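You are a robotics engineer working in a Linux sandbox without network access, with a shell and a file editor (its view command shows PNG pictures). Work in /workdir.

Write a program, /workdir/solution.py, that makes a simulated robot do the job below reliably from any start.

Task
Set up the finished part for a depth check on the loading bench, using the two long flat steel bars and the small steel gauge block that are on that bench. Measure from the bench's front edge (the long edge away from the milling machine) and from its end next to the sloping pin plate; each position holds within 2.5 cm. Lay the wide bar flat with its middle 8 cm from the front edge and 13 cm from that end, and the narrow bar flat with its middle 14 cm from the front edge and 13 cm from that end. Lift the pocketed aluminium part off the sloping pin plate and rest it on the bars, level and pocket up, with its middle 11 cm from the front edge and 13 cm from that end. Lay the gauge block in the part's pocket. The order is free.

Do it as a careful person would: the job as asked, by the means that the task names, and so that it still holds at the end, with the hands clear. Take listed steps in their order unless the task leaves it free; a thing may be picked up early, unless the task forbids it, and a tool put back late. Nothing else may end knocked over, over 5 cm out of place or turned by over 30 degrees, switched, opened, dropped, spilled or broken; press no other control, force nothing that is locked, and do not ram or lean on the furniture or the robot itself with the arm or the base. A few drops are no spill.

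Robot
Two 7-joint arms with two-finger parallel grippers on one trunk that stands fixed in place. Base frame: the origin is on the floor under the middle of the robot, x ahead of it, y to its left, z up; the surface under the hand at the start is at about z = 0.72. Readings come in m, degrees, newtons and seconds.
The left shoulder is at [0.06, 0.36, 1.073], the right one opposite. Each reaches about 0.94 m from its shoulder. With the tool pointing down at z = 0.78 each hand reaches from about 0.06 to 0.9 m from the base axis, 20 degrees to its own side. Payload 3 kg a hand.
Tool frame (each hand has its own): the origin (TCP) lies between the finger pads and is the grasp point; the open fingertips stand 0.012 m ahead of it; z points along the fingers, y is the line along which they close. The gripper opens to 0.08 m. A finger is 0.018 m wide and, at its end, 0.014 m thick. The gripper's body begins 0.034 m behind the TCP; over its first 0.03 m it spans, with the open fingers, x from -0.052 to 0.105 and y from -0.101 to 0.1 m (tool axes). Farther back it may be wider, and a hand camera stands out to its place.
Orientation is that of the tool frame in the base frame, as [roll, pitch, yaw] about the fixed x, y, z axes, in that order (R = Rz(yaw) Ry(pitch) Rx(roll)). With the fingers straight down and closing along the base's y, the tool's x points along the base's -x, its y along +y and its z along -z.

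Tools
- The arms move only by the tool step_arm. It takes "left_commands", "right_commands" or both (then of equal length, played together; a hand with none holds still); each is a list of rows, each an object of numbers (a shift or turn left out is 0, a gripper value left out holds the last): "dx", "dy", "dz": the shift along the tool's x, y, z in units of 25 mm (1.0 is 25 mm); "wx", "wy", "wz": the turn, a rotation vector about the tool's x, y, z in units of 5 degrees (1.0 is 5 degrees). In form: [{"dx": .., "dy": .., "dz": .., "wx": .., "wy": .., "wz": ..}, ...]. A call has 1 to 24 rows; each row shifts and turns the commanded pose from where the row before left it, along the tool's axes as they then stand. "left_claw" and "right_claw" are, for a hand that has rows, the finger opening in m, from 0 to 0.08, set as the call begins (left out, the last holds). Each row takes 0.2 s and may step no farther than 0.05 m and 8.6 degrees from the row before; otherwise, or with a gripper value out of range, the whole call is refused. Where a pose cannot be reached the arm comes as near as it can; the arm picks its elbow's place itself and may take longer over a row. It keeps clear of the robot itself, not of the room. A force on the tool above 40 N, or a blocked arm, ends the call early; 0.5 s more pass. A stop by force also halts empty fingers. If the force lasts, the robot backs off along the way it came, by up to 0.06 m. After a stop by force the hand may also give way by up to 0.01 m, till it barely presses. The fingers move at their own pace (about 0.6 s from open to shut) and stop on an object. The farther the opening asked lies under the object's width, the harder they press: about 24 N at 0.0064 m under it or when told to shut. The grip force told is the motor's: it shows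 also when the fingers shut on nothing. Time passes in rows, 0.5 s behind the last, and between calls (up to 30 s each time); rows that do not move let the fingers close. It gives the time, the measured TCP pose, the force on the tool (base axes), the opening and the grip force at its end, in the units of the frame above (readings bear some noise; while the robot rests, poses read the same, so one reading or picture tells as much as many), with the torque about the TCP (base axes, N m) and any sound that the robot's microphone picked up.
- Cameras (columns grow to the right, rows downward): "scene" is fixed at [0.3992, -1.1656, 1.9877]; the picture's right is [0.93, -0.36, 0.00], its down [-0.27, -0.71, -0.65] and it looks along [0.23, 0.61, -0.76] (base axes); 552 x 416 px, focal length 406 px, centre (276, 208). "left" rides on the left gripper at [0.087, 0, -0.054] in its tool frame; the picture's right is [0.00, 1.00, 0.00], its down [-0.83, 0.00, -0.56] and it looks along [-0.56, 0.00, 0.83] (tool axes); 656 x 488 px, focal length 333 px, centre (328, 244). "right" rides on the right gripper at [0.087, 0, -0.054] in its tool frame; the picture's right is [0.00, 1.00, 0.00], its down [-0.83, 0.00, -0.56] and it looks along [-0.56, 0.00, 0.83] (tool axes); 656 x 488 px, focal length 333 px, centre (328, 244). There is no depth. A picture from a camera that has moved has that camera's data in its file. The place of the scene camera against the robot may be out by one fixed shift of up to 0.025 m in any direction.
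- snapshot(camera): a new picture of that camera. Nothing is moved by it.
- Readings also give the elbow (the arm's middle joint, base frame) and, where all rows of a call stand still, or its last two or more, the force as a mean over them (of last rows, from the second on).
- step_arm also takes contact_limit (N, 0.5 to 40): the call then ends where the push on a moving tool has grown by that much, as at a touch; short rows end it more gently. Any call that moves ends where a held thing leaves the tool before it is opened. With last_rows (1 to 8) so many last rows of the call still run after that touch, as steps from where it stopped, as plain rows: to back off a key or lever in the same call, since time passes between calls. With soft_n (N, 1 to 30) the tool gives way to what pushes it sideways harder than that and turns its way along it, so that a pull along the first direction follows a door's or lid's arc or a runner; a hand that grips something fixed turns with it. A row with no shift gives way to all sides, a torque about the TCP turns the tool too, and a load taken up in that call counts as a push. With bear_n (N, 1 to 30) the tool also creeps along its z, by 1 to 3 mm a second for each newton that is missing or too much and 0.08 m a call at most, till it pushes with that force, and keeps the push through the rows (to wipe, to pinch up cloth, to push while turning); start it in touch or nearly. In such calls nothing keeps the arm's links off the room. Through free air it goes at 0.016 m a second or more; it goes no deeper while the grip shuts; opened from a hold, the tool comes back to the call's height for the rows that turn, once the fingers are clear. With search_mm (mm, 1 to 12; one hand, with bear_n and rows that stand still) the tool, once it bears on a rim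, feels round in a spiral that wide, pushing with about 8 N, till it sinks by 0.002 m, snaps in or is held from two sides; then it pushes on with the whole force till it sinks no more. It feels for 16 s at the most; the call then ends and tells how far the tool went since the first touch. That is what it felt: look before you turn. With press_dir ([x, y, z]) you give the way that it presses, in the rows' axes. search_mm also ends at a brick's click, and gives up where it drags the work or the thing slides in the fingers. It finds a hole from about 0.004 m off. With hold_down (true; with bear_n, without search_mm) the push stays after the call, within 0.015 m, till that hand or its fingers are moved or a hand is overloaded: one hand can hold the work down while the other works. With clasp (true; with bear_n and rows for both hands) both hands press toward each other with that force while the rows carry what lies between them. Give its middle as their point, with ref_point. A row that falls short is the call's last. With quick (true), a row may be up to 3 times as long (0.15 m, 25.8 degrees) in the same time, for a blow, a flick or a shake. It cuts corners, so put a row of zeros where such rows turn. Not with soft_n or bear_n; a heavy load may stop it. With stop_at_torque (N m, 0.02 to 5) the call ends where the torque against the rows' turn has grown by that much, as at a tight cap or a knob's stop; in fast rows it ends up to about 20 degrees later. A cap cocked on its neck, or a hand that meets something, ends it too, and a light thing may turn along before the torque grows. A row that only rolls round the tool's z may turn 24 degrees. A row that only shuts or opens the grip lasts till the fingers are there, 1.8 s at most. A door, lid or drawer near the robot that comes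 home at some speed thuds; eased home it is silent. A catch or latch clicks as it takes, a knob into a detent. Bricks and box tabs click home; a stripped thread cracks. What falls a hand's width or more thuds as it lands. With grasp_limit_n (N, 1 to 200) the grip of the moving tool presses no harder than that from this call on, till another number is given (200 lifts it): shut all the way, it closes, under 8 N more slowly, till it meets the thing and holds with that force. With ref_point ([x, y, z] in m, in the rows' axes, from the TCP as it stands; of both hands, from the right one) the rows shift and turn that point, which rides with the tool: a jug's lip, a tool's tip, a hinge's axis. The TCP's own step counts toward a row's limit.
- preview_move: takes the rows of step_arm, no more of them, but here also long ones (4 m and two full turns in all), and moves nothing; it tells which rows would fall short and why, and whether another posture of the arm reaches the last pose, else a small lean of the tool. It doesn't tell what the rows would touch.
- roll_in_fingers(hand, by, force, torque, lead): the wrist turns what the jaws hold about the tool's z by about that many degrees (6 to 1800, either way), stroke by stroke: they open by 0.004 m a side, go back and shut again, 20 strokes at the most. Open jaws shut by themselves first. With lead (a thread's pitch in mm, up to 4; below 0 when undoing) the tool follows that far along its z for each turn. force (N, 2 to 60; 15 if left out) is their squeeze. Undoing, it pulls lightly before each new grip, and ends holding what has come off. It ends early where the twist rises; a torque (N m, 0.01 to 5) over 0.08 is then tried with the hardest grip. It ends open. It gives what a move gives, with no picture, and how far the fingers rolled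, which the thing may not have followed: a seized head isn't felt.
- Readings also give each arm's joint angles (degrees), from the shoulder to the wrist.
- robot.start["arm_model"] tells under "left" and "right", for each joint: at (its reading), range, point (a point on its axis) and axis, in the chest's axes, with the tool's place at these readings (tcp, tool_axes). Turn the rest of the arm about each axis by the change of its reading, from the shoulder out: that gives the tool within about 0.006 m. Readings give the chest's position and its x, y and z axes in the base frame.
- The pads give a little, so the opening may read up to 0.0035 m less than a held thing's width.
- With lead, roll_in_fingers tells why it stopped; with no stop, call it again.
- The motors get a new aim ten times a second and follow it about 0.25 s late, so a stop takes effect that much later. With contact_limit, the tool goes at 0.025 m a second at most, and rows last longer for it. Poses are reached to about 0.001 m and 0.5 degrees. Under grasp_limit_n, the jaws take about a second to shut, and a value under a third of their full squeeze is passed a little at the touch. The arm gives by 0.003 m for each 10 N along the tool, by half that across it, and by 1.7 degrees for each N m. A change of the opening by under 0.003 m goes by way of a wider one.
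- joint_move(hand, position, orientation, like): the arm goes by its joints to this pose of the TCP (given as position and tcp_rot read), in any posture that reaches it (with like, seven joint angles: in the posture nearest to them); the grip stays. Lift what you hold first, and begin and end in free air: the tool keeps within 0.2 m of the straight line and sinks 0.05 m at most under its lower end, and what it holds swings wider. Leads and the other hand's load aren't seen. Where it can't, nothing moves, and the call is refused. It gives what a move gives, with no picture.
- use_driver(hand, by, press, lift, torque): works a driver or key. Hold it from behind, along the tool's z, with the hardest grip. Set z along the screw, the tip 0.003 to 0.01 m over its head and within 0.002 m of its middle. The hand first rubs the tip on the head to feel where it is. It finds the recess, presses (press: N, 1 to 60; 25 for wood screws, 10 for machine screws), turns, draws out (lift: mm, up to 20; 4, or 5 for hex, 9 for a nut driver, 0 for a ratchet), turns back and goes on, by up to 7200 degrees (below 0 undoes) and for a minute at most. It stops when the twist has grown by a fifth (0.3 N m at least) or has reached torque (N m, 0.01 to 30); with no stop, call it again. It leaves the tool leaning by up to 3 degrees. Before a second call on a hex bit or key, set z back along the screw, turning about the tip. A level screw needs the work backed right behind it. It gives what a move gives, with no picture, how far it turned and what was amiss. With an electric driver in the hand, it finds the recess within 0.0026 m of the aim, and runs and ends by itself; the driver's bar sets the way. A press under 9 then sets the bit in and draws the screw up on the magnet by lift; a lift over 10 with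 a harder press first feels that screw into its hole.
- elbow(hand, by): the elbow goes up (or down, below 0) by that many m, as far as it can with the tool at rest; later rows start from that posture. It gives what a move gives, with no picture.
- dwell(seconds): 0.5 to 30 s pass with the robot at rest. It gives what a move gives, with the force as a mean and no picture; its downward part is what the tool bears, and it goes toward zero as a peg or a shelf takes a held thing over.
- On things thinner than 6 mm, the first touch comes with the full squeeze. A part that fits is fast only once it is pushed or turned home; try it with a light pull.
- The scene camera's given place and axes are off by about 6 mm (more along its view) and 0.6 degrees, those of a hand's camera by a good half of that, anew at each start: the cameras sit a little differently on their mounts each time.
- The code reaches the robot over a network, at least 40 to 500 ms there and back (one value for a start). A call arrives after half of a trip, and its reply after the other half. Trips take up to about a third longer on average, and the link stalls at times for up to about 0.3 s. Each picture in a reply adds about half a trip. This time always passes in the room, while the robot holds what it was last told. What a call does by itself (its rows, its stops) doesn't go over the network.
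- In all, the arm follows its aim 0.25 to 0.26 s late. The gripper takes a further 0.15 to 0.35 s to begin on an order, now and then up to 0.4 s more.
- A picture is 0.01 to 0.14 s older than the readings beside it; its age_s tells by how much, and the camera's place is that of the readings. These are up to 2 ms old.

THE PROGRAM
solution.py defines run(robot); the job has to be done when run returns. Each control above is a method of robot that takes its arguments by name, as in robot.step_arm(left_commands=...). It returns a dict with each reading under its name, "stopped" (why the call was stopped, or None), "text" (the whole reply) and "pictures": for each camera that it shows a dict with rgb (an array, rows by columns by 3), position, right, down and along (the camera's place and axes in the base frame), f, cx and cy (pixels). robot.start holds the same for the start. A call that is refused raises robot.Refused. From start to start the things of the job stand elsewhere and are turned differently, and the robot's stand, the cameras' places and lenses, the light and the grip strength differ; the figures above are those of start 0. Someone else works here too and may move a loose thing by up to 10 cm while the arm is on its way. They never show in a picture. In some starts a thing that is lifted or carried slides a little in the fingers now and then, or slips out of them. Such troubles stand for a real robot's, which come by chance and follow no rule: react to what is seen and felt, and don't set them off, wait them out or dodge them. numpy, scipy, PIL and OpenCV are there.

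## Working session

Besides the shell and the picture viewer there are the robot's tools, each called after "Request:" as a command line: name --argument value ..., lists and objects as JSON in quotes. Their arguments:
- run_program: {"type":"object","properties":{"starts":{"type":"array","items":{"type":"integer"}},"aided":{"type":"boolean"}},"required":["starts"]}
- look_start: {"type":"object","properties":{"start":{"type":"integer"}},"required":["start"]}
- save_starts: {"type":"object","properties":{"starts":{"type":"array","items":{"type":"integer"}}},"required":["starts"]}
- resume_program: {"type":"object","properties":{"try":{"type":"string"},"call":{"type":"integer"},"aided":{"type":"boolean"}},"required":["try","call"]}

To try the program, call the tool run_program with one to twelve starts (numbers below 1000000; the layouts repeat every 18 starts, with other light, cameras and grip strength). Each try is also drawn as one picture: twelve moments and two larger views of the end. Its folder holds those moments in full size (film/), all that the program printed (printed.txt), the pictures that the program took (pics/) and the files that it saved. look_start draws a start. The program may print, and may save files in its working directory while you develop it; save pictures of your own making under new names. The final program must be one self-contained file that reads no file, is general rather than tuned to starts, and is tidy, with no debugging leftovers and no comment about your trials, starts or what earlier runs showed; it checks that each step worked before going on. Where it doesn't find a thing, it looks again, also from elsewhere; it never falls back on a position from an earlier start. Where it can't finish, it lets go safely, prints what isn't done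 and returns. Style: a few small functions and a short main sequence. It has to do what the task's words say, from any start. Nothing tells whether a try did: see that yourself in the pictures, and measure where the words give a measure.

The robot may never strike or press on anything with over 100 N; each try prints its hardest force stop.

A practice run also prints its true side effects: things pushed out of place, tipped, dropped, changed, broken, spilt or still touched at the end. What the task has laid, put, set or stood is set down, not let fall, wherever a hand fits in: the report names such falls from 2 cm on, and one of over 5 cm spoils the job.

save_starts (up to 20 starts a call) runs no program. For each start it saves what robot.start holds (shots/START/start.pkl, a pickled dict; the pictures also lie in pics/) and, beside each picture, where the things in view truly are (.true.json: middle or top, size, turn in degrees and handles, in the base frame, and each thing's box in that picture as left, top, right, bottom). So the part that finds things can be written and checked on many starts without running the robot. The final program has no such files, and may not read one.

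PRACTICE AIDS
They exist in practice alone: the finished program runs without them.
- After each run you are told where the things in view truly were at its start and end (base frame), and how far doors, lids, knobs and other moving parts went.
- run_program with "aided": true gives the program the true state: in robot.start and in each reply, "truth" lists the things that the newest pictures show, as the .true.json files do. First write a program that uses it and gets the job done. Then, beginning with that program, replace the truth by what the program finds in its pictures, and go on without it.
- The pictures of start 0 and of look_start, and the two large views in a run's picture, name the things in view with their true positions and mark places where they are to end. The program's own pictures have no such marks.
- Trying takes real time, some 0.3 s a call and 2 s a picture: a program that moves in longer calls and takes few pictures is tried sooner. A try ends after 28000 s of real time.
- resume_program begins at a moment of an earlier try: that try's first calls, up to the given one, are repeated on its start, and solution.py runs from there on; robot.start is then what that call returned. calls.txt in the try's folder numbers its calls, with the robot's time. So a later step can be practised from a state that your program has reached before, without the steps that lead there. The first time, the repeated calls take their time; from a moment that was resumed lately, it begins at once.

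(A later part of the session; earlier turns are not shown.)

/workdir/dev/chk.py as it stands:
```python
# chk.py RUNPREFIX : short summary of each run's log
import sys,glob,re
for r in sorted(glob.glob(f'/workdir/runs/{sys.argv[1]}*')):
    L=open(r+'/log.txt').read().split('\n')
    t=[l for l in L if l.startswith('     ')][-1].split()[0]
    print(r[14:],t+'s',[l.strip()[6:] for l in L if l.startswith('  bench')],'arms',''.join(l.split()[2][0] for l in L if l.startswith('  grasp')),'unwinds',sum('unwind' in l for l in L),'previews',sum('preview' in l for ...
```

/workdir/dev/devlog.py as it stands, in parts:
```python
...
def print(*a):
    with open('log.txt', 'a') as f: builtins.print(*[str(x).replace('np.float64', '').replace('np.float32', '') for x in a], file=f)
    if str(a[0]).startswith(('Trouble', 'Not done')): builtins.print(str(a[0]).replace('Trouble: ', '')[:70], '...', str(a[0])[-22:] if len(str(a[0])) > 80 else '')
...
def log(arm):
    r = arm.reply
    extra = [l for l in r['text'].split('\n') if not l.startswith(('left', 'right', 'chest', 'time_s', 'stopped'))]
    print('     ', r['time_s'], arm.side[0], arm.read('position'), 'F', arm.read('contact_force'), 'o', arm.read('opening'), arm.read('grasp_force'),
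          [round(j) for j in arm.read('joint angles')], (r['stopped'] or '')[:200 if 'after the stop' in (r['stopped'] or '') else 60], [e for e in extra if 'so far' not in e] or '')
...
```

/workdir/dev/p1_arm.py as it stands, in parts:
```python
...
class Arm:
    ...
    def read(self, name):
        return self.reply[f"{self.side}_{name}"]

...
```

Request:
run_program --starts '[79,81,83,54,53,56,66,60]' --aided true

```text
start 79: the program ran to its end; ended at 420 s after 246 calls; force stops 0; side effects: none; picture: runs/020_start79/film.png
truly, at the start (base frame, m): steel parallel middle [0.475, -0.179, 0.725], turned -90.0 degrees; loading bench top top [0.81, -0.47, 0.72], turned -90.0 degrees; steel parallel middle [0.671, -0.415, 0.725], turned -90.0 degrees; milled part middle [0.316, 0.323, 0.946], turned -90.0 degrees; gauge block middle [0.724, -0.381, 0.724], turned -90.0 degrees
truly, at the end (base frame, m): steel parallel middle [0.539, -0.005, 0.725], turned -91.0 degrees; loading bench top top [0.81, -0.47, 0.72], turned -90.0 degrees; steel parallel middle [0.599, -0.003, 0.725], turned -90.0 degrees; milled part middle [0.569, -0.005, 0.742], turned -90.0 degrees; gauge block middle [0.571, -0.006, 0.749], turned -90.0 degrees
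truly, parts that move: digital scale tare button slides from 0 (shut) to 2 (open) mm: -0 at the start, -0 to -0 on the way, -0 at the end
the right arm stopped: stopped in row 10 (right hand): the held thing  ... s now the measured one
the right arm stopped: stopped in row 12 (right hand): the held thing  ... s now the measured one
the narrow bar stood on its edge ...

start 81: the program ran to its end; ended at 462 s after 249 calls; force stops 0; side effects: none; picture: runs/020_start81/film.png
truly, at the start (base frame, m): steel parallel middle [0.5, -0.158, 0.725], turned -90.0 degrees; loading bench top top [0.81, -0.47, 0.72], turned -90.0 degrees; steel parallel middle [0.642, -0.181, 0.725], turned -90.0 degrees; milled part middle [0.316, 0.323, 0.946], turned -90.0 degrees; gauge block middle [0.593, -0.437, 0.724], turned 19.0 degrees
truly, at the end (base frame, m): steel parallel middle [0.54, -0.003, 0.725], turned -90.0 degrees; loading bench top top [0.81, -0.47, 0.72], turned -90.0 degrees; steel parallel middle [0.601, -0.004, 0.725], turned -91.0 degrees; milled part middle [0.571, -0.002, 0.742], turned -90.0 degrees
truly, parts that move: digital scale tare button slides from 0 (shut) to 2 (open) mm: -0 at the start, -0 to -0 on the way, -0 at the end; gauge slider slides from 0 (shut) to 90 (open) mm: 1.5 at the start, 1.5 to 1.5 on the way, 1.5 at the end; first stand drawer slides from 0 (shut) to 340 (open) mm: 0 at the start, 0 to 0 on the way, 0 at the end; second stand drawer slides from 0 (shut) to 340 (open) mm: 0 at the start, 0 to 0 on the way, 0 at the end
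the right hand lost its load ... 
the right arm stopped: stopped in row 11 (right hand): the held thing  ... s now the measured one
the right hand lost its load ...

start 83: the program ran to its end; ended at 416 s after 232 calls; force stops 0; side effects: none; picture: runs/020_start83/film.png
truly, at the start (base frame, m): steel parallel middle [0.645, -0.212, 0.725], turned -90.0 degrees; loading bench top top [0.86, -0.47, 0.72], turned -90.0 degrees; steel parallel middle [0.691, -0.29, 0.725], turned -90.0 degrees; milled part middle [0.366, 0.323, 0.946], turned -90.0 degrees; gauge block middle [0.912, -0.291, 0.724], turned -151.0 degrees
truly, at the end (base frame, m): steel parallel middle [0.593, -0.002, 0.725], turned -90.0 degrees; loading bench top top [0.86, -0.47, 0.72], turned -90.0 degrees; steel parallel middle [0.652, -0.001, 0.725], turned -90.0 degrees; milled part middle [0.623, -0.002, 0.742], turned -90.0 degrees; gauge block middle [0.625, 0.0, 0.749], turned 180.0 degrees
truly, parts that move: digital scale tare button slides from 0 (shut) to 2 (open) mm: -0 at the start, -0 to -0 on the way, -0 at the end; gauge slider slides from 0 (shut) to 90 (open) mm: 1.5 at the start, 1.5 to 1.5 on the way, 1.5 at the end
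the right arm stopped: stopped in row 13 (right hand): the held thing  ... s now the measured one
the narrow bar slipped out ...

start 54: the program ran to its end; ended at 262 s after 155 calls; force stops 0; side effects: none; picture: runs/020_start54/film.png
truly, at the start (base frame, m): steel parallel middle [0.687, -0.234, 0.725], turned -90.0 degrees; loading bench top top [0.86, -0.42, 0.72], turned -90.0 degrees; steel parallel middle [0.632, -0.355, 0.725], turned -90.0 degrees; milled part middle [0.366, 0.373, 0.946], turned -90.0 degrees; gauge block middle [0.845, -0.178, 0.724], turned -164.0 degrees
truly, at the end (base frame, m): steel parallel middle [0.589, 0.047, 0.725], turned -90.0 degrees; loading bench top top [0.86, -0.42, 0.72], turned -90.0 degrees; steel parallel middle [0.649, 0.047, 0.725], turned -90.0 degrees; milled part middle [0.618, 0.046, 0.742], turned -90.0 degrees; gauge block middle [0.622, 0.043, 0.749], turned -179.0 degrees
truly, parts that move: digital scale tare button slides from 0 (shut) to 2 (open) mm: -0 at the start, -0 to -0 on the way, -0 at the end; gauge slider slides from 0 (shut) to 90 (open) mm: 1.5 at the start, 1.5 to 1.5 on the way, 1.5 at the end; first stand drawer slides from 0 (shut) to 340 (open) mm: 0 at the start, 0 to 0 on the way, 0 at the end; second stand drawer slides from 0 (shut) to 340 (open) mm: 0 at the start, 0 to 0 on the way, 0 at the end

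start 53: the program ran to its end; ended at 304 s after 155 calls; force stops 0; side effects: none; picture: runs/020_start53/film.png
truly, at the start (base frame, m): steel parallel middle [0.601, -0.073, 0.725], turned -90.0 degrees; loading bench top top [0.86, -0.42, 0.72], turned -90.0 degrees; steel parallel middle [0.715, -0.391, 0.725], turned -90.0 degrees; milled part middle [0.366, 0.373, 0.946], turned -90.0 degrees; gauge block middle [0.914, -0.258, 0.724], turned 71.0 degrees
truly, at the end (base frame, m): steel parallel middle [0.587, 0.051, 0.725], turned -90.0 degrees; loading bench top top [0.86, -0.42, 0.72], turned -90.0 degrees; steel parallel middle [0.646, 0.049, 0.725], turned -90.0 degrees; milled part middle [0.617, 0.057, 0.742], turned -90.0 degrees; gauge block middle [0.617, 0.06, 0.749], turned 91.0 degrees
truly, parts that move: digital scale tare button slides from 0 (shut) to 2 (open) mm: -0 at the start, -0 to -0 on the way, -0 at the end; gauge slider slides from 0 (shut) to 90 (open) mm: 1.5 at the start, 1.5 to 1.5 on the way, 1.5 at the end

start 56: the program ran to its end; ended at 334 s after 178 calls; force stops 0; side effects: none; picture: runs/020_start56/film.png
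truly, at the start (base frame, m): steel parallel middle [0.806, -0.069, 0.725], turned -90.0 degrees; loading bench top top [0.96, -0.42, 0.72], turned -90.0 degrees; steel parallel middle [0.792, -0.374, 0.725], turned -90.0 degrees; milled part middle [0.466, 0.373, 0.946], turned -90.0 degrees; gauge block middle [0.722, -0.382, 0.724], turned -96.0 degrees
truly, at the end (base frame, m): steel parallel middle [0.696, 0.05, 0.725], turned -90.0 degrees; loading bench top top [0.96, -0.42, 0.72], turned -90.0 degrees; milled part middle [0.726, 0.048, 0.742], turned -90.0 degrees; gauge block middle [0.725, 0.046, 0.749], turned -91.0 degrees
truly, parts that move: digital scale tare button slides from 0 (shut) to 2 (open) mm: -0 at the start, -0 to -0 on the way, -0 at the end; gauge slider slides from 0 (shut) to 90 (open) mm: 1.5 at the start, 1.5 to 1.5 on the way, 1.5 at the end; first stand drawer slides from 0 (shut) to 340 (open) mm: 0 at the start, 0 to 0 on the way, 0 at the end; second stand drawer slides from 0 (shut) to 340 (open) mm: 0 at the start, 0 to 0 on the way, 0 at the end
the narrow bar has moved ...

start 66: the program ran to its end; ended at 337 s after 199 calls; force stops 0; side effects: none; picture: runs/020_start66/film.png
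truly, at the start (base frame, m): steel parallel middle [0.641, -0.252, 0.725], turned -90.0 degrees; loading bench top top [0.86, -0.42, 0.72], turned -90.0 degrees; steel parallel middle [0.553, -0.328, 0.725], turned -90.0 degrees; milled part middle [0.366, 0.373, 0.946], turned -90.0 degrees; gauge block middle [0.71, -0.23, 0.724], turned -20.0 degrees
truly, at the end (base frame, m): steel parallel middle [0.593, 0.052, 0.725], turned -90.0 degrees; loading bench top top [0.86, -0.42, 0.72], turned -90.0 degrees; steel parallel middle [0.652, 0.05, 0.725], turned -90.0 degrees; milled part middle [0.623, 0.057, 0.742], turned -91.0 degrees; gauge block middle [0.628, 0.061, 0.749], turned 90.0 degrees
truly, parts that move: digital scale tare button slides from 0 (shut) to 2 (open) mm: -0 at the start, -0 to -0 on the way, -0 at the end; gauge slider slides from 0 (shut) to 90 (open) mm: 1.5 at the start, 1.5 to 1.5 on the way, 1.5 at the end
the right arm stopped: stopped in row 22 (right hand): the held thing  ... s now the measured one

start 60: the program ran to its end; ended at 595 s after 371 calls; force stops 0; side effects: none; picture: runs/020_start60/film.png
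truly, at the start (base frame, m): steel parallel middle [0.685, -0.46, 0.725], turned -90.0 degrees; loading bench top top [0.81, -0.47, 0.72], turned -90.0 degrees; steel parallel middle [0.564, -0.206, 0.725], turned -90.0 degrees; milled part middle [0.316, 0.323, 0.946], turned -90.0 degrees; gauge block middle [0.596, -0.36, 0.724], turned -139.0 degrees
truly, at the end (base frame, m): steel parallel middle [0.538, -0.001, 0.725], turned -90.0 degrees; loading bench top top [0.81, -0.47, 0.72], turned -90.0 degrees; steel parallel middle [0.597, -0.001, 0.725], turned -90.0 degrees; milled part middle [0.567, -0.007, 0.742], turned -90.0 degrees; gauge block middle [0.569, -0.012, 0.749], turned -90.0 degrees
truly, parts that move: digital scale tare button slides from 0 (shut) to 2 (open) mm: -0 at the start, -0 to -0 on the way, -0 at the end; first stand drawer slides from 0 (shut) to 340 (open) mm: 0 at the start, 0 to 0 on the way, 0 at the end; second stand drawer slides from 0 (shut) to 340 (open) mm: 0 at the start, 0 to 0 on the way, 0 at the end; gauge slider slides from 0 (shut) to 90 (open) mm: 1.5 at the start, 1.5 to 1.5 on the way, 1.5 at the end
the right arm stopped: stopped in row 3 (right hand): the held thing l ... s now the measured one
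the wide bar slipped out ... 
the right hand lost its load ... 
the right hand lost its load ... 
the right arm stopped: stopped in row 7 (right hand): the held thing l ... s now the measured one
```

```bash
cd /workdir; python3 dev/chk.py 020; cat > dev/t17.py <<'E'
import glob,re,sys
import numpy as np
for r in sorted(glob.glob(f'/workdir/runs/{sys.argv[1]}_start*')):
    L=open(r+'/log.txt').read().split('\n'); o=[]
    for i,l in enumerate(L):
        if l.startswith('  near') and l.endswith(('/14','/16','/15')):
            try:
                a,b,c=[re.match(r'\s+[\d.]+ ([rl]) \[(.*?)\] F \[(.*?)\] o ([\d.]+) ([\d.]+)',L[i+k]) for k in (4,5,6)]
                d=np.array(eval(b[2]))-eval(a[2]); 
                res=next((k for k in range(7,16) if L[i+k].startswith(('Trouble','  short'))),None)
                o.append('%s dx%.1f F%.0f>%.0f g%.0f %s'%(a[1],d[0]*1000,eval(b[3])[0],eval(c[3])[0],float(b[5]),'ok' if res is None or L[i+res].startswith('  short') else 'SLIP@%d'%(res-7)))
            except Exception as e: pass
    print(r[-11:],o)
E
python3 dev/t17.py 020
```

```text
020_start53 303.4s ['right 0.5 0.0012 e-4 3 y0.1', 'left 0.51 -0.0002 e-3 -6 y-0.2'] arms rrrr unwinds 0 previews 0 surveys 4
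020_start54 261.6s ['right 0.52 0.001 e-2 -6 y0.2', 'left 0.53 -0.0016 e-1 -1 y0.2'] arms rrrr unwinds 0 previews 0 surveys 4
020_start56 334.0s ['right 0.52 0.0047 e5 -2 y-0.2', 'left 0.51 -0.0104 e-4 -3 y-0.0'] arms rrrlr unwinds 0 previews 0 surveys 6
020_start60 594.8s ['right 0.53 -0.0134 e-4 -5 y-0.2', 'left 0.52 0.0009 e-0 2 y-0.2'] arms rrrrrrrrr unwinds 1 previews 0 surveys 11
020_start66 337.2s ['right 0.52 -0.0035 e1 6 y-0.3', 'left 0.48 0.0052 e-3 -4 y0.1'] arms rrrrr unwinds 0 previews 0 surveys 5
020_start79 420.3s ['right 0.51 -0.0023 e-2 -3 y-0.3', 'left 0.5 0.0011 e-9 -0 y0.0'] arms rrrrrrr unwinds 1 previews 0 surveys 4
020_start81 461.5s ['right 0.53 0.0053 e1 -2 y-0.3', 'left 0.53 -0.0009 e-5 -2 y-0.1'] arms rrrrrrr unwinds 1 previews 0 surveys 4
020_start83 416.4s ['right 0.52 0.0049 e2 -0 y-0.1', 'left 0.5 0.0049 e2 1 y-0.1'] arms rrrrrr unwinds 1 previews 0 surveys 4
020_start53 ['r dx1.9 F4>0 g27 ok']
020_start54 ['r dx-0.3 F-1>-1 g22 ok']
020_start56 ['l dx-0.4 F-2>-2 g33 ok']
020_start60 ['r dx-1.0 F-3>-1 g36 ok']
020_start66 ['r dx3.0 F5>-0 g36 ok']
020_start79 ['r dx0.0 F0>-0 g37 ok']
020_start81 ['r dx0.9 F3>4 g25 ok']
020_start83 ['r dx0.0 F-0>1 g42 ok']
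```

```bash
cd /workdir; ls; ls dev; cat dev/build.sh; dev/build.sh final; wc solution.py; awk 'length>120' solution.py | wc -l
```

```text
dev
pics
runs
shots
solution.py
start0
v
aided.py
build.sh
cand0.pkl
cand1.pkl
chk.py
data.py
devlog.py
e1.py
e2.py
ed.py
exp.sh
lg.sh
lib0.py
o0.pkl
o1.pkl
p0_head.py
p1_arm.py
p1_arm_old.py
p2_old.py
p2_see.py
p3_job.py
solution_aided.py
t1.py
t10.py
t11.py
t12.py
t13.py
t14.py
t15.py
t16.py
t17.py
t2.py
t3.py
t4.py
t5.py
t6.py
t7.py
t8.py
t9.py
tri.py
vis.py
x_unwind.py
#!/bin/bash
cd /workdir/dev
if [ "$1" = final ]; then cat p0_head.py p2_see.py p1_arm.py p3_job.py | grep -v '#DEV' > ../solution.py
else cat p0_head.py devlog.py p2_see.py p1_arm.py p3_job.py > ../solution.py; fi
python3 -c "import ast;ast.parse(open('../solution.py').read())" && wc -l ../solution.py
829 ../solution.py
  829  5034 40498 solution.py
6
```

```bash
cd /workdir; cat dev/p0_head.py dev/p2_see.py
```

```text
"""Sets up the milled part on two steel bars for a depth check.

Poses are 4 x 4 matrices in the base frame. The bench's frame lies on its top, at the corner of the
front edge and the end by the pin plate, with x toward the machine and y toward the pin plate.
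A thing's frame lies in the middle of its top face, with x along its length.
"""
from collections import namedtuple
from itertools import product

import cv2
import numpy as np
from numpy.linalg import inv, norm
from scipy import ndimage
from scipy.spatial.transform import Rotation

WIDE, NARROW, BLOCK, PART = "wide bar", "narrow bar", "gauge block", "part"
BLOCK_ON_EDGE = "gauge block on its edge"
SIZE = {WIDE: (0.150, 0.028, 0.010), NARROW: (0.150, 0.014, 0.010), PART: (0.125, 0.096, 0.025),
        BLOCK: (0.035, 0.020, 0.009), BLOCK_ON_EDGE: (0.035, 0.009, 0.020)}
POCKET = (0.086, 0.049, 0.010)
WALL = (SIZE[PART][1] - POCKET[1]) / 2
FROM_FRONT = {WIDE: 0.08, NARROW: 0.14, PART: 0.11}
FROM_END = 0.13

BENCH_Z = 0.72
MAT_CORNER = (0.25, -0.01, 0)     # of the dark mat, in the bench's frame
PLATE_SLOPE, PLATE_Z = 14, 0.25   # the pin plate, and its height abreast of the bench's front edge
CARRY = 0.045                     # clears what lies on the bench, and the pins
PLAY = 0.016                      # how much wider than a thing the fingers open

HAND = [*product((-0.052, 0.105), (-0.101, 0.101), [-0.034]), *product((-0.05, 0.05), (-0.05, 0.05), [-0.21])]
FINGER_PROFILE = ((-0.003, 0.014), (0.017, 0.014), (-0.003, -0.014), (0.005, -0.06), (0.05, -0.06))
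GRAIN = 0.007                     # edges fainter than this count little
SPREAD = (0.002, 0.002, 0.003, 0, 0, 1.5)
TILT_SPREAD = (0.003, 0.003, 0.004, 5, 5, 2)
LOOSE_SPREAD = (0.02, 0.0035, 0.003, 0, 0, 1.5)
CLEAR, FAINT = 0.30, 0.21         # a sighting rated between these counts only if no better one turns up
LEVELS = (0, 0.011, 0.024, 0.035)  # a thing may lie on the ground, on a bar, in the pocket or on the part

Sighting = namedtuple("Sighting", "rating match pose")
Grasp = namedtuple("Grasp", "cost arm pick put width")


class Trouble(Exception):
    """A step went wrong; the job goes on from a fresh look."""


# ---------------------------------------------------------------- geometry

def frame(x=0.0, y=0.0, z=0.0, yaw=0.0, pitch=0.0, roll=0.0):
    pose = np.eye(4)
    pose[:3, :3] = Rotation.from_euler("xyz", [roll, pitch, yaw], degrees=True).as_matrix()
    pose[:3, 3] = x, y, z
    return pose


def apply(pose, points):
    return np.asarray(points) @ pose[:3, :3].T + pose[:3, 3]


def turned(pose, rotvec):
    """The pose turned about its own origin by a rotation vector in base axes."""
    out = pose.copy()
    out[:3, :3] = Rotation.from_rotvec(rotvec).as_matrix() @ pose[:3, :3]
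    return out


def raised(pose, height):
    return frame(z=height) @ pose


def heading(pose):
    return np.degrees(np.arctan2(pose[1, 0], pose[0, 0]))


def wrap(angle, period=360):
    return (angle + period / 2) % period - period / 2


def apart(a, b):
    return norm(a[:3, 3] - b[:3, 3])


DOWN = frame(pitch=180)   # fingers down, the hand's camera looking toward +x


# ---------------------------------------------------------------- seeing

def rectangle(length, width, corner=0.0):
    """The straight sides of a rectangle, each as its two ends."""
    x, y = length / 2, width / 2
    return ([((corner - x, side, 0), (x - corner, side, 0)) for side in (-y, y)]
            + [((side, corner - y, 0), (side, y - corner, 0)) for side in (-x, x)])


def dotted(sides, count):
    return np.linspace(*np.transpose(sides, (1, 0, 2)), count, axis=1)


OUTLINE = {name: rectangle(*size[:2], 0.001) for name, size in SIZE.items()}
OUTLINE[PART] = rectangle(*SIZE[PART][:2], 0.012) + rectangle(*POCKET[:2], 0.008)
MAT_OUTLINE = np.add([((0, 0, 0), (0, -0.05, 0)), ((0, 0, 0), (0, -0.5, 0)), ((0, 0, 0), (0.35, 0, 0))], MAT_CORNER)
BENCH_OUTLINE = [((0, 0, 0), (0, -0.5, 0)), ((0, 0, 0), (MAT_CORNER[0], 0, 0)), *MAT_OUTLINE]


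def edges(shades):
    """Sharp edges without the soft shadows, as complex numbers: size up to 1, angle twice the edge's."""
    fine, coarse = (np.tensordot((-1, 1j), np.gradient(cv2.GaussianBlur(shades, (0, 0), blur), axis=(0, 1)), 1)
                    for blur in (0.8, 2.5))
    direction = np.exp(1j * np.angle(fine))
    sharp = np.maximum(abs(fine) - np.maximum((coarse / direction).real, 0), 0)
    field = ((direction * sharp) ** 2).sum(2)
    return field / (cv2.dilate(abs(field), np.ones((3, 3))) + GRAIN ** 2)


def soften(field, blur):
    return cv2.GaussianBlur(np.dstack([field.real, field.imag]).astype(np.float32), (0, 0), blur)


def agreement(scores, weights):
    """One score from those of an outline's sides (first axis), led by the weaker ones."""
    return np.average(np.sqrt(np.maximum(scores, 0) + 0.005), 0, weights + 1e-9) ** 2


class Picture:
    """A picture from a hand's camera, and what can be measured in it."""

    def __init__(self, shot, tool, opening):
        self.shot, colours = shot, np.log(shot["rgb"] + np.float32(50))
        self.shades = np.dstack([colours.mean(2), 2 * (colours[..., 0] - colours[..., 2])])
        self.smooth, self.cast = cv2.GaussianBlur(self.shades, (0, 0), 1), np.median(self.shades[..., 1])
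        self.unhidden = np.ones(colours.shape[:2], np.float32)
        for side in (-1, 1):
            finger = [(x, side * (opening / 2 + y), z) for x in (-0.013, 0.013) for y, z in FINGER_PROFILE]
            cv2.fillConvexPoly(self.unhidden, cv2.convexHull(self.pixels(apply(tool, finger)).astype(np.int32)), 0)
        field = self.unhidden * edges(self.shades)
        self.edges = {blur: soften(field, blur) for blur in (6, 3, 1.5, 0.7)}

    def pixels(self, points):
        rays = points - self.shot["position"]
        scale = self.shot["f"] / np.maximum(rays @ self.shot["along"], 1e-3)
        return np.stack([rays @ self.shot["right"] * scale + self.shot["cx"] - 0.5,
                         rays @ self.shot["down"] * scale + self.shot["cy"] - 0.5], -1).astype(np.float32)

    def sample(self, image, points):
        return cv2.remap(image, self.pixels(points), None, cv2.INTER_LINEAR)

    def pixel_size(self, pose):
        return norm(pose[:3, 3] - self.shot["position"]) / self.shot["f"]

    def search(self, outline, plane, half, count, pitch=0.001):
        """The likeliest poses of an outline that lies in a plane, within half = (x, y) of its origin."""
        pitch, reach = max(pitch, 0.8 * self.pixel_size(plane)), norm(outline, axis=2).max()
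        x, y = np.add(half, reach)
        grid = np.mgrid[-x:x:pitch, -y:y:pitch, 0:1].transpose(1, 2, 3, 0)[:, :, 0]
        valid = cv2.erode(self.sample(self.unhidden, apply(plane, grid)), np.ones((7, 7))) > 0.99
        shades = cv2.GaussianBlur(self.shades, (0, 0), 0.4 * pitch / self.pixel_size(plane))
        field = soften(valid * -edges(self.sample(shades, apply(plane, grid))).conj(), 1)
        rim = int(reach / pitch) + 1
        grid = grid[rim:-rim, rim:-rim]
        rows, columns = grid.shape[:2]
        best, best_yaw = np.zeros((2, rows, columns))
        for yaw in np.arange(-90, 90, np.degrees(2 * pitch / reach)):
            sides = apply(frame(yaw=yaw), dotted(outline, 8))
            spans = (sides[:, -1] - sides[:, 0]) @ (1, 1j, 0)
            scores = []
            for side, turn in zip(np.rint(sides / pitch).astype(int) + rim, (spans / abs(spans)) ** 2):
                aligned = field @ np.float32([turn.real, turn.imag])
                scores.append(sum(aligned[i:i + rows, j:j + columns] for i, j, _ in side) / len(side))
            score = agreement(scores, np.sqrt(abs(spans)))
            best_yaw[score > best] = yaw
            best = np.maximum(best, score)
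        best *= best == ndimage.maximum_filter(best, 7)
        peaks = zip(*np.unravel_index(np.argsort(-best, None)[:count], best.shape))
        return [plane @ frame(*grid[peak], best_yaw[peak]) for peak in peaks]

    def fit(self, outline, pose, spread):
        """Lays an outline on the edges. spread: how far off x, y, z (m) and the turns (degrees) may be."""
        points = dotted(outline, 12)
        spans = points[:, -1:] - points[:, :1]
        pairs = np.stack([points, points + 0.01 * spans]).reshape(-1, 3)
        seen = self.sample(self.unhidden, apply(pose, points)) > 0.99
        weights = np.sqrt(norm(spans[:, 0], axis=1)) * seen.mean(1)

        def scores(tries, blur):
            turns = Rotation.from_rotvec(tries[:, 3:], degrees=True).as_matrix()
            here, ahead = np.split(apply(pose, pairs @ turns.transpose(0, 2, 1) + tries[:, None, :3]), 2, axis=1)
            direction = np.exp(2j * np.angle((self.pixels(ahead) - self.pixels(here)) @ (1, 1j)))
            match = (self.sample(self.edges[blur], here) @ (1, 1j) / direction).real.reshape(-1, *seen.shape)
            return agreement(((match * seen).sum(2) / np.maximum(seen.sum(1), 1)).T, weights)

        random, mean, scatter = np.random.default_rng(0), np.zeros(6), np.eye(6)
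        coarsest = max(1.5, spread[0] / self.pixel_size(pose) / 2)
        for blur in np.repeat([blur for blur in self.edges if blur <= coarsest], 5):
            tries = mean + random.normal(size=(250, len(scatter))) @ scatter
            merit = scores(tries * spread, blur) - 0.0015 * ((tries * np.sign(spread)) ** 2).sum(1)
            elite = tries[np.argsort(-merit)[:30]]
            scatter, mean = (elite - mean) / np.sqrt(len(elite)), elite.mean(0)
        change = mean * spread
        score = scores(change[None], 0.7)[0] * min(1, seen.mean() / 0.4)
        return score, pose @ turned(frame(*change[:3]), np.radians(change[3:]))

    def stands_out(self, size, pose, bench):
        """High for a grey top face that differs from the ground, where that is even on all four sides."""
        length, width, height = size
        inside = np.vstack([dotted(rectangle(k * length, k * width), 12) for k in (0.3, 0.6, 0.85)])

        def like_ground(margin):
            around = dotted(rectangle(length + 2 * margin, width + 2 * margin, margin), 12) - (0, 0, height)
            points = apply(pose, np.vstack([inside, around]))
            shades = self.sample(self.smooth, points)
            zones = np.digitize(apply(inv(bench), points)[..., 0], (0, MAT_CORNER[0]))
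            for zone in np.unique(zones[-4:]):
                shades[zones == zone] -= np.median(shades[-4:][zones[-4:] == zone], 0)
            return (1 / (1 + (shades ** 2).sum(2) / 0.07 ** 2)).mean(1)

        near, far = like_ground(0.009), like_ground(0.017)
        hue = np.median(self.sample(self.smooth, apply(pose, inside))[..., 1]) - self.cast
        contrast = (1 - far[:-4].mean()) * np.sqrt(np.maximum(near, far)[-4:].prod())
        return (0.25 + contrast) ** 0.6 / (1 + (hue / 0.4) ** 4)


def bench_in(picture):
    """The bench's frame, told by its two edges and by the dark mat's corner, or None."""
    def rated(guess):
        score, pose = picture.fit(BENCH_OUTLINE, guess, (0.006, 0.006, 0, 0, 0, 1))
        on_mat, beside = (picture.sample(picture.shades[..., 0], apply(pose, dotted(MAT_OUTLINE, 20) + shift))
                          for shift in ((0.01, -0.01, 0), (-0.005, 0.005, 0)))
        return score + np.median(beside - on_mat, axis=1).min(), pose

    corners = picture.search(MAT_OUTLINE - MAT_CORNER, frame(0.7, 0, BENCH_Z), (0.5, 0.6), 12, 0.004)
    score, pose = max((rated(corner @ inv(frame(*MAT_CORNER))) for corner in corners), key=lambda r: r[0])
    print('   bench', round(score, 2))  #DEV
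    return pose if score > 0.63 else None
```

```bash
cd /workdir; cat dev/p1_arm.py
```

```text
# ---------------------------------------------------------------- arms

class Arm:
    """One arm: its reach, its straight moves, its gripper and its camera."""

    def __init__(self, robot, side):
        self.robot, self.side, self.reply, self.holding = robot, side, robot.start, False
        outward = 1 if side == "left" else -1
        self.rest, self.mid_twist = frame(0.34, 0.66 * outward, 1.28, 30 * outward) @ DOWN, -45 * outward
        model = robot.start["arm_model"][side]
        self.shoulder, self.ranges = np.add(robot.start["chest position"], model["point"][0]), model["range"]
        camera = np.eye(4)
        camera[:3] = np.transpose([robot.start["pictures"][side][k] for k in ("right", "down", "along", "position")])
        self.mount = inv(self.pose) @ camera
        self.camera_ahead = 0.0   # how far along its view the camera sits from its given place

    def read(self, name):
        return self.reply[f"{self.side}_{name}"]

    @property
    def pose(self):
        return frame(*self.read("position"), *self.read("tcp_rot")[::-1])

    @property
    def cramped(self):
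        """Whether the shoulder has turned over, the elbow is past its full stretch, or any joint is at its end."""
        angles = self.read("joint angles")
        return abs(angles[2]) > 100 or angles[3] < 30 or abs(np.transpose(self.ranges) - angles).min() < 3

    def posture(self, pose):
        """The stretch from shoulder to wrist, the arm's bearing, and the hand's twist and lean."""
        axis = pose[:3, 2]
        span = pose[:3, 3] - 0.207 * axis - self.shoulder
        stretch = np.hypot(span @ axis, norm(span - (span @ axis) * axis) - 0.088)
        bearing = np.degrees(np.arctan2(span[1], span[0]))
        lean = np.array([axis[1], -axis[0], 0]) / np.sinc(np.arccos(min(1, -axis[2])) / np.pi)
        twist = wrap(heading(turned(pose, -lean) @ DOWN) - bearing - self.mid_twist)
        return stretch, bearing, twist, lean

    def reaches(self, pose):
        stretch, _, twist, _ = self.posture(pose)
        return 0.222 < stretch < 0.712 and abs(twist) < 165

    def leaned_into_reach(self, pose):
        bearing = np.radians(self.posture(pose)[1])
        outward = np.array([np.sin(bearing), -np.cos(bearing), 0])
        poses = (turned(pose, np.radians(angle) * outward) for angle in range(0, 24, 2))
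        return next(filter(self.reaches, poses), pose)

    def rows(self, start, goal, step, turn):
        """Rows along the straight line, eased at both ends, turning the way that the wrist allows."""
        (_, bearing0, twist0, lean0), (_, bearing1, twist1, lean1) = self.posture(start), self.posture(goal)
        yaw = bearing1 + twist1 - bearing0 - twist0
        angle = abs(yaw) + np.degrees(norm(lean1 - lean0))
        count = int(1.5 * max(apart(start, goal) / step, angle / turn)) + 1
        rows, last = [], start
        for t in np.linspace(0, 1, count + 1)[1:]:
            t = t * t * (3 - 2 * t)
            place = start[:3, 3] + t * (goal - start)[:3, 3]
            pose = frame(*place, self.mid_twist + bearing0 + twist0 + t * yaw) @ DOWN
            pose = turned(pose, lean0 + t * (lean1 - lean0))
            change, last = inv(last) @ pose, pose
            rows.append(row(change[:3, 3], Rotation.from_matrix(change[:3, :3]).as_rotvec(degrees=True)))
        return rows

    def can_follow(self, poses):
        rows = [r for a, b in zip([self.pose] + poses, poses) for r in self.rows(a, b, 0.4, 70)]
        reply = self.robot.preview_move(**{f"{self.side}_commands": rows[:24]})
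        if "fall short" in reply["text"]: print('   preview', self.side, len(rows), reply['text'][:170])  #DEV
        return "fall short" not in reply["text"]

    def play(self, rows, opening=None, **limits):
        """Runs the rows, and tells what stopped them, if anything."""
        if opening is not None:
            limits[f"{self.side}_claw"] = float(opening)
        for first in range(0, len(rows), 24):
            self.reply = self.robot.step_arm(**{f"{self.side}_commands": rows[first:first + 24]}, **limits)
            log(self)  #DEV
            if self.reply["stopped"]:
                return self.reply["stopped"]
        return None

    def move(self, goal, opening=None, step=0.045):
        """Goes through free air, and makes sure that it has arrived, with its load if it has one."""
        for _ in range(3):
            stop = self.play(self.rows(self.pose, goal, step, 8), opening)
            if stop:
                raise Trouble(f"the {self.side} arm stopped: {stop}")
            if self.holding and self.read("opening") < 0.006:
                raise Trouble(f"the {self.side} hand lost its load")
            if apart(self.pose, goal) < 0.004:
                return
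        raise Trouble(f"the {self.side} arm fell short")

    def unwind(self):
        """Goes to its rest by its joints, into a posture like the one that it began in."""
        orientation = Rotation.from_matrix(self.rest[:3, :3]).as_euler("xyz", degrees=True)
        self.reply = self.robot.joint_move(hand=self.side, position=self.rest[:3, 3].tolist(),
                                           orientation=orientation.tolist(),
                                           like=list(self.robot.start[f"{self.side}_joint angles"]))
        print('  unwind'); log(self)  #DEV

    def feel(self, goal, beyond):
        """Goes straight toward the goal, and slowly a little past it, till it touches; tells how far it stayed short."""
        distance, way = apart(self.pose, goal), (inv(self.pose) @ goal)[:3, 3]
        marks = [*np.arange(0, distance - 0.006, 0.004), *np.arange(distance - 0.006, distance + beyond, 0.0012)]
        self.play([row(way / distance * step) for step in np.diff(marks)], contact_limit=3)
        return (inv(self.pose) @ goal)[:3, 3] @ way / distance

    def grip(self, opening):
        self.play([{}] * 6, opening)
        return self.read("opening")

    def clamp(self):
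        """Shuts the fingers, and gives way to the side that they draw the hand to; tells the width that they hold."""
        before = self.pose
        self.grip(0)
        self.play([row((0, (inv(before) @ self.pose)[1, 3], 0))])
        return self.read("opening")

    def look(self):
        reply = self.robot.snapshot(camera=self.side)
        shot = reply["pictures"][self.side]
        shot["position"] = shot["position"] + self.camera_ahead * np.array(shot["along"])
        keep(self, reply)  #DEV
        return Picture(shot, self.pose, self.read("opening"))


def row(shift, turn=(0, 0, 0)):
    return dict(zip(("dx", "dy", "dz", "wx", "wy", "wz"), map(float, [*np.divide(shift, 0.025), *np.divide(turn, 5)])))


class Cell:
    """The two arms, the room that they move in, and what is known of the things."""

    def __init__(self, robot):
        self.arms, self.bench = [Arm(robot, "right"), Arm(robot, "left")], None
        self.last = {}            # where each thing was last seen or let go
        self.sure = set()         # things that nothing has disturbed since they were seen
        self.lost = {}            # where things left the hand without being felt to rest; they must be set down anew
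        self.failures = []        # grasps that failed

    @property
    def plate(self):
        return self.bench @ frame(z=PLATE_Z, pitch=-PLATE_SLOPE)

    def over_plate(self, pose):
        return self.bench is None or ((inv(self.bench) @ pose)[1:3, 3] > (-0.04, 0.15)).all()

    def ground(self, pose):
        return self.plate if self.over_plate(pose) else self.bench

    def height(self, pose):
        return (inv(self.ground(pose)) @ pose)[2, 3]

    def admits(self, pose):
        """Whether the hand stays off the bench, the pin table, and the tall things at the back of each."""
        x, y, z = apply(inv(self.bench) @ pose, HAND).T
        over_pins = (z > PLATE_Z + 0.03 + x * np.tan(np.radians(PLATE_SLOPE))) & (x < 0.24)
        return np.where(y < 0.012, (z > 0.008) & (x < 0.59), over_pins).all()

    def route(self, arm, goal):
        """Waypoints to the goal, high enough for what lies between."""
        height = BENCH_Z + (0.41 if self.over_plate(arm.pose) or self.over_plate(goal) else 0.13)
        low_ends = (pose for pose in (arm.pose, goal) if pose[2, 3] < height)
        return [arm.leaned_into_reach(raised(pose, height - pose[2, 3])) for pose in low_ends] + [goal]

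    def travel(self, arm, goal, opening=0.08):
        for pose in self.route(arm, goal):
            arm.move(pose, opening)

    def nearer_arm(self, pose):
        return self.arms[int(self.over_plate(pose))]

    def make_room(self, arm=None):
        """Takes the other arm to its rest. A cramped arm goes there too, and starts afresh."""
        for each in self.arms:
            if each.cramped:
                for pose in self.route(each, each.rest)[:-1]:
                    each.play(each.rows(each.pose, pose, 0.045, 8))
                each.unwind()
            elif each is not arm and apart(each.pose, each.rest) > 0.01:
                self.travel(each, each.rest)

    def view(self, target, distance, turn=0, arms=None):
        """A picture of the target frame's origin, from as nearly above it as a hand can get."""
        def cost(option):
            arm, slant, facing = option
            return 30 * (arm is not self.nearer_arm(target)) + slant + abs(facing) / 3

        for arm, slant, facing in sorted(product(arms or self.arms, range(15, 60, 8), (0, -30, 30, -60, 60)), key=cost):
            sight = frame(*target[:3, 3], heading(self.bench) + turn + facing, -slant)
            pose = sight @ frame(z=distance, pitch=-8) @ frame(yaw=90, roll=180) @ inv(arm.mount)
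            if arm.reaches(pose) and self.admits(pose):
                self.make_room(arm)
                if arm.can_follow(self.route(arm, pose)):
                    print('  view', arm.side, slant, facing, np.round((inv(self.bench) @ target)[:3, 3], 3))  #DEV
                    self.travel(arm, pose)
                    return arm.look()
        return None
```

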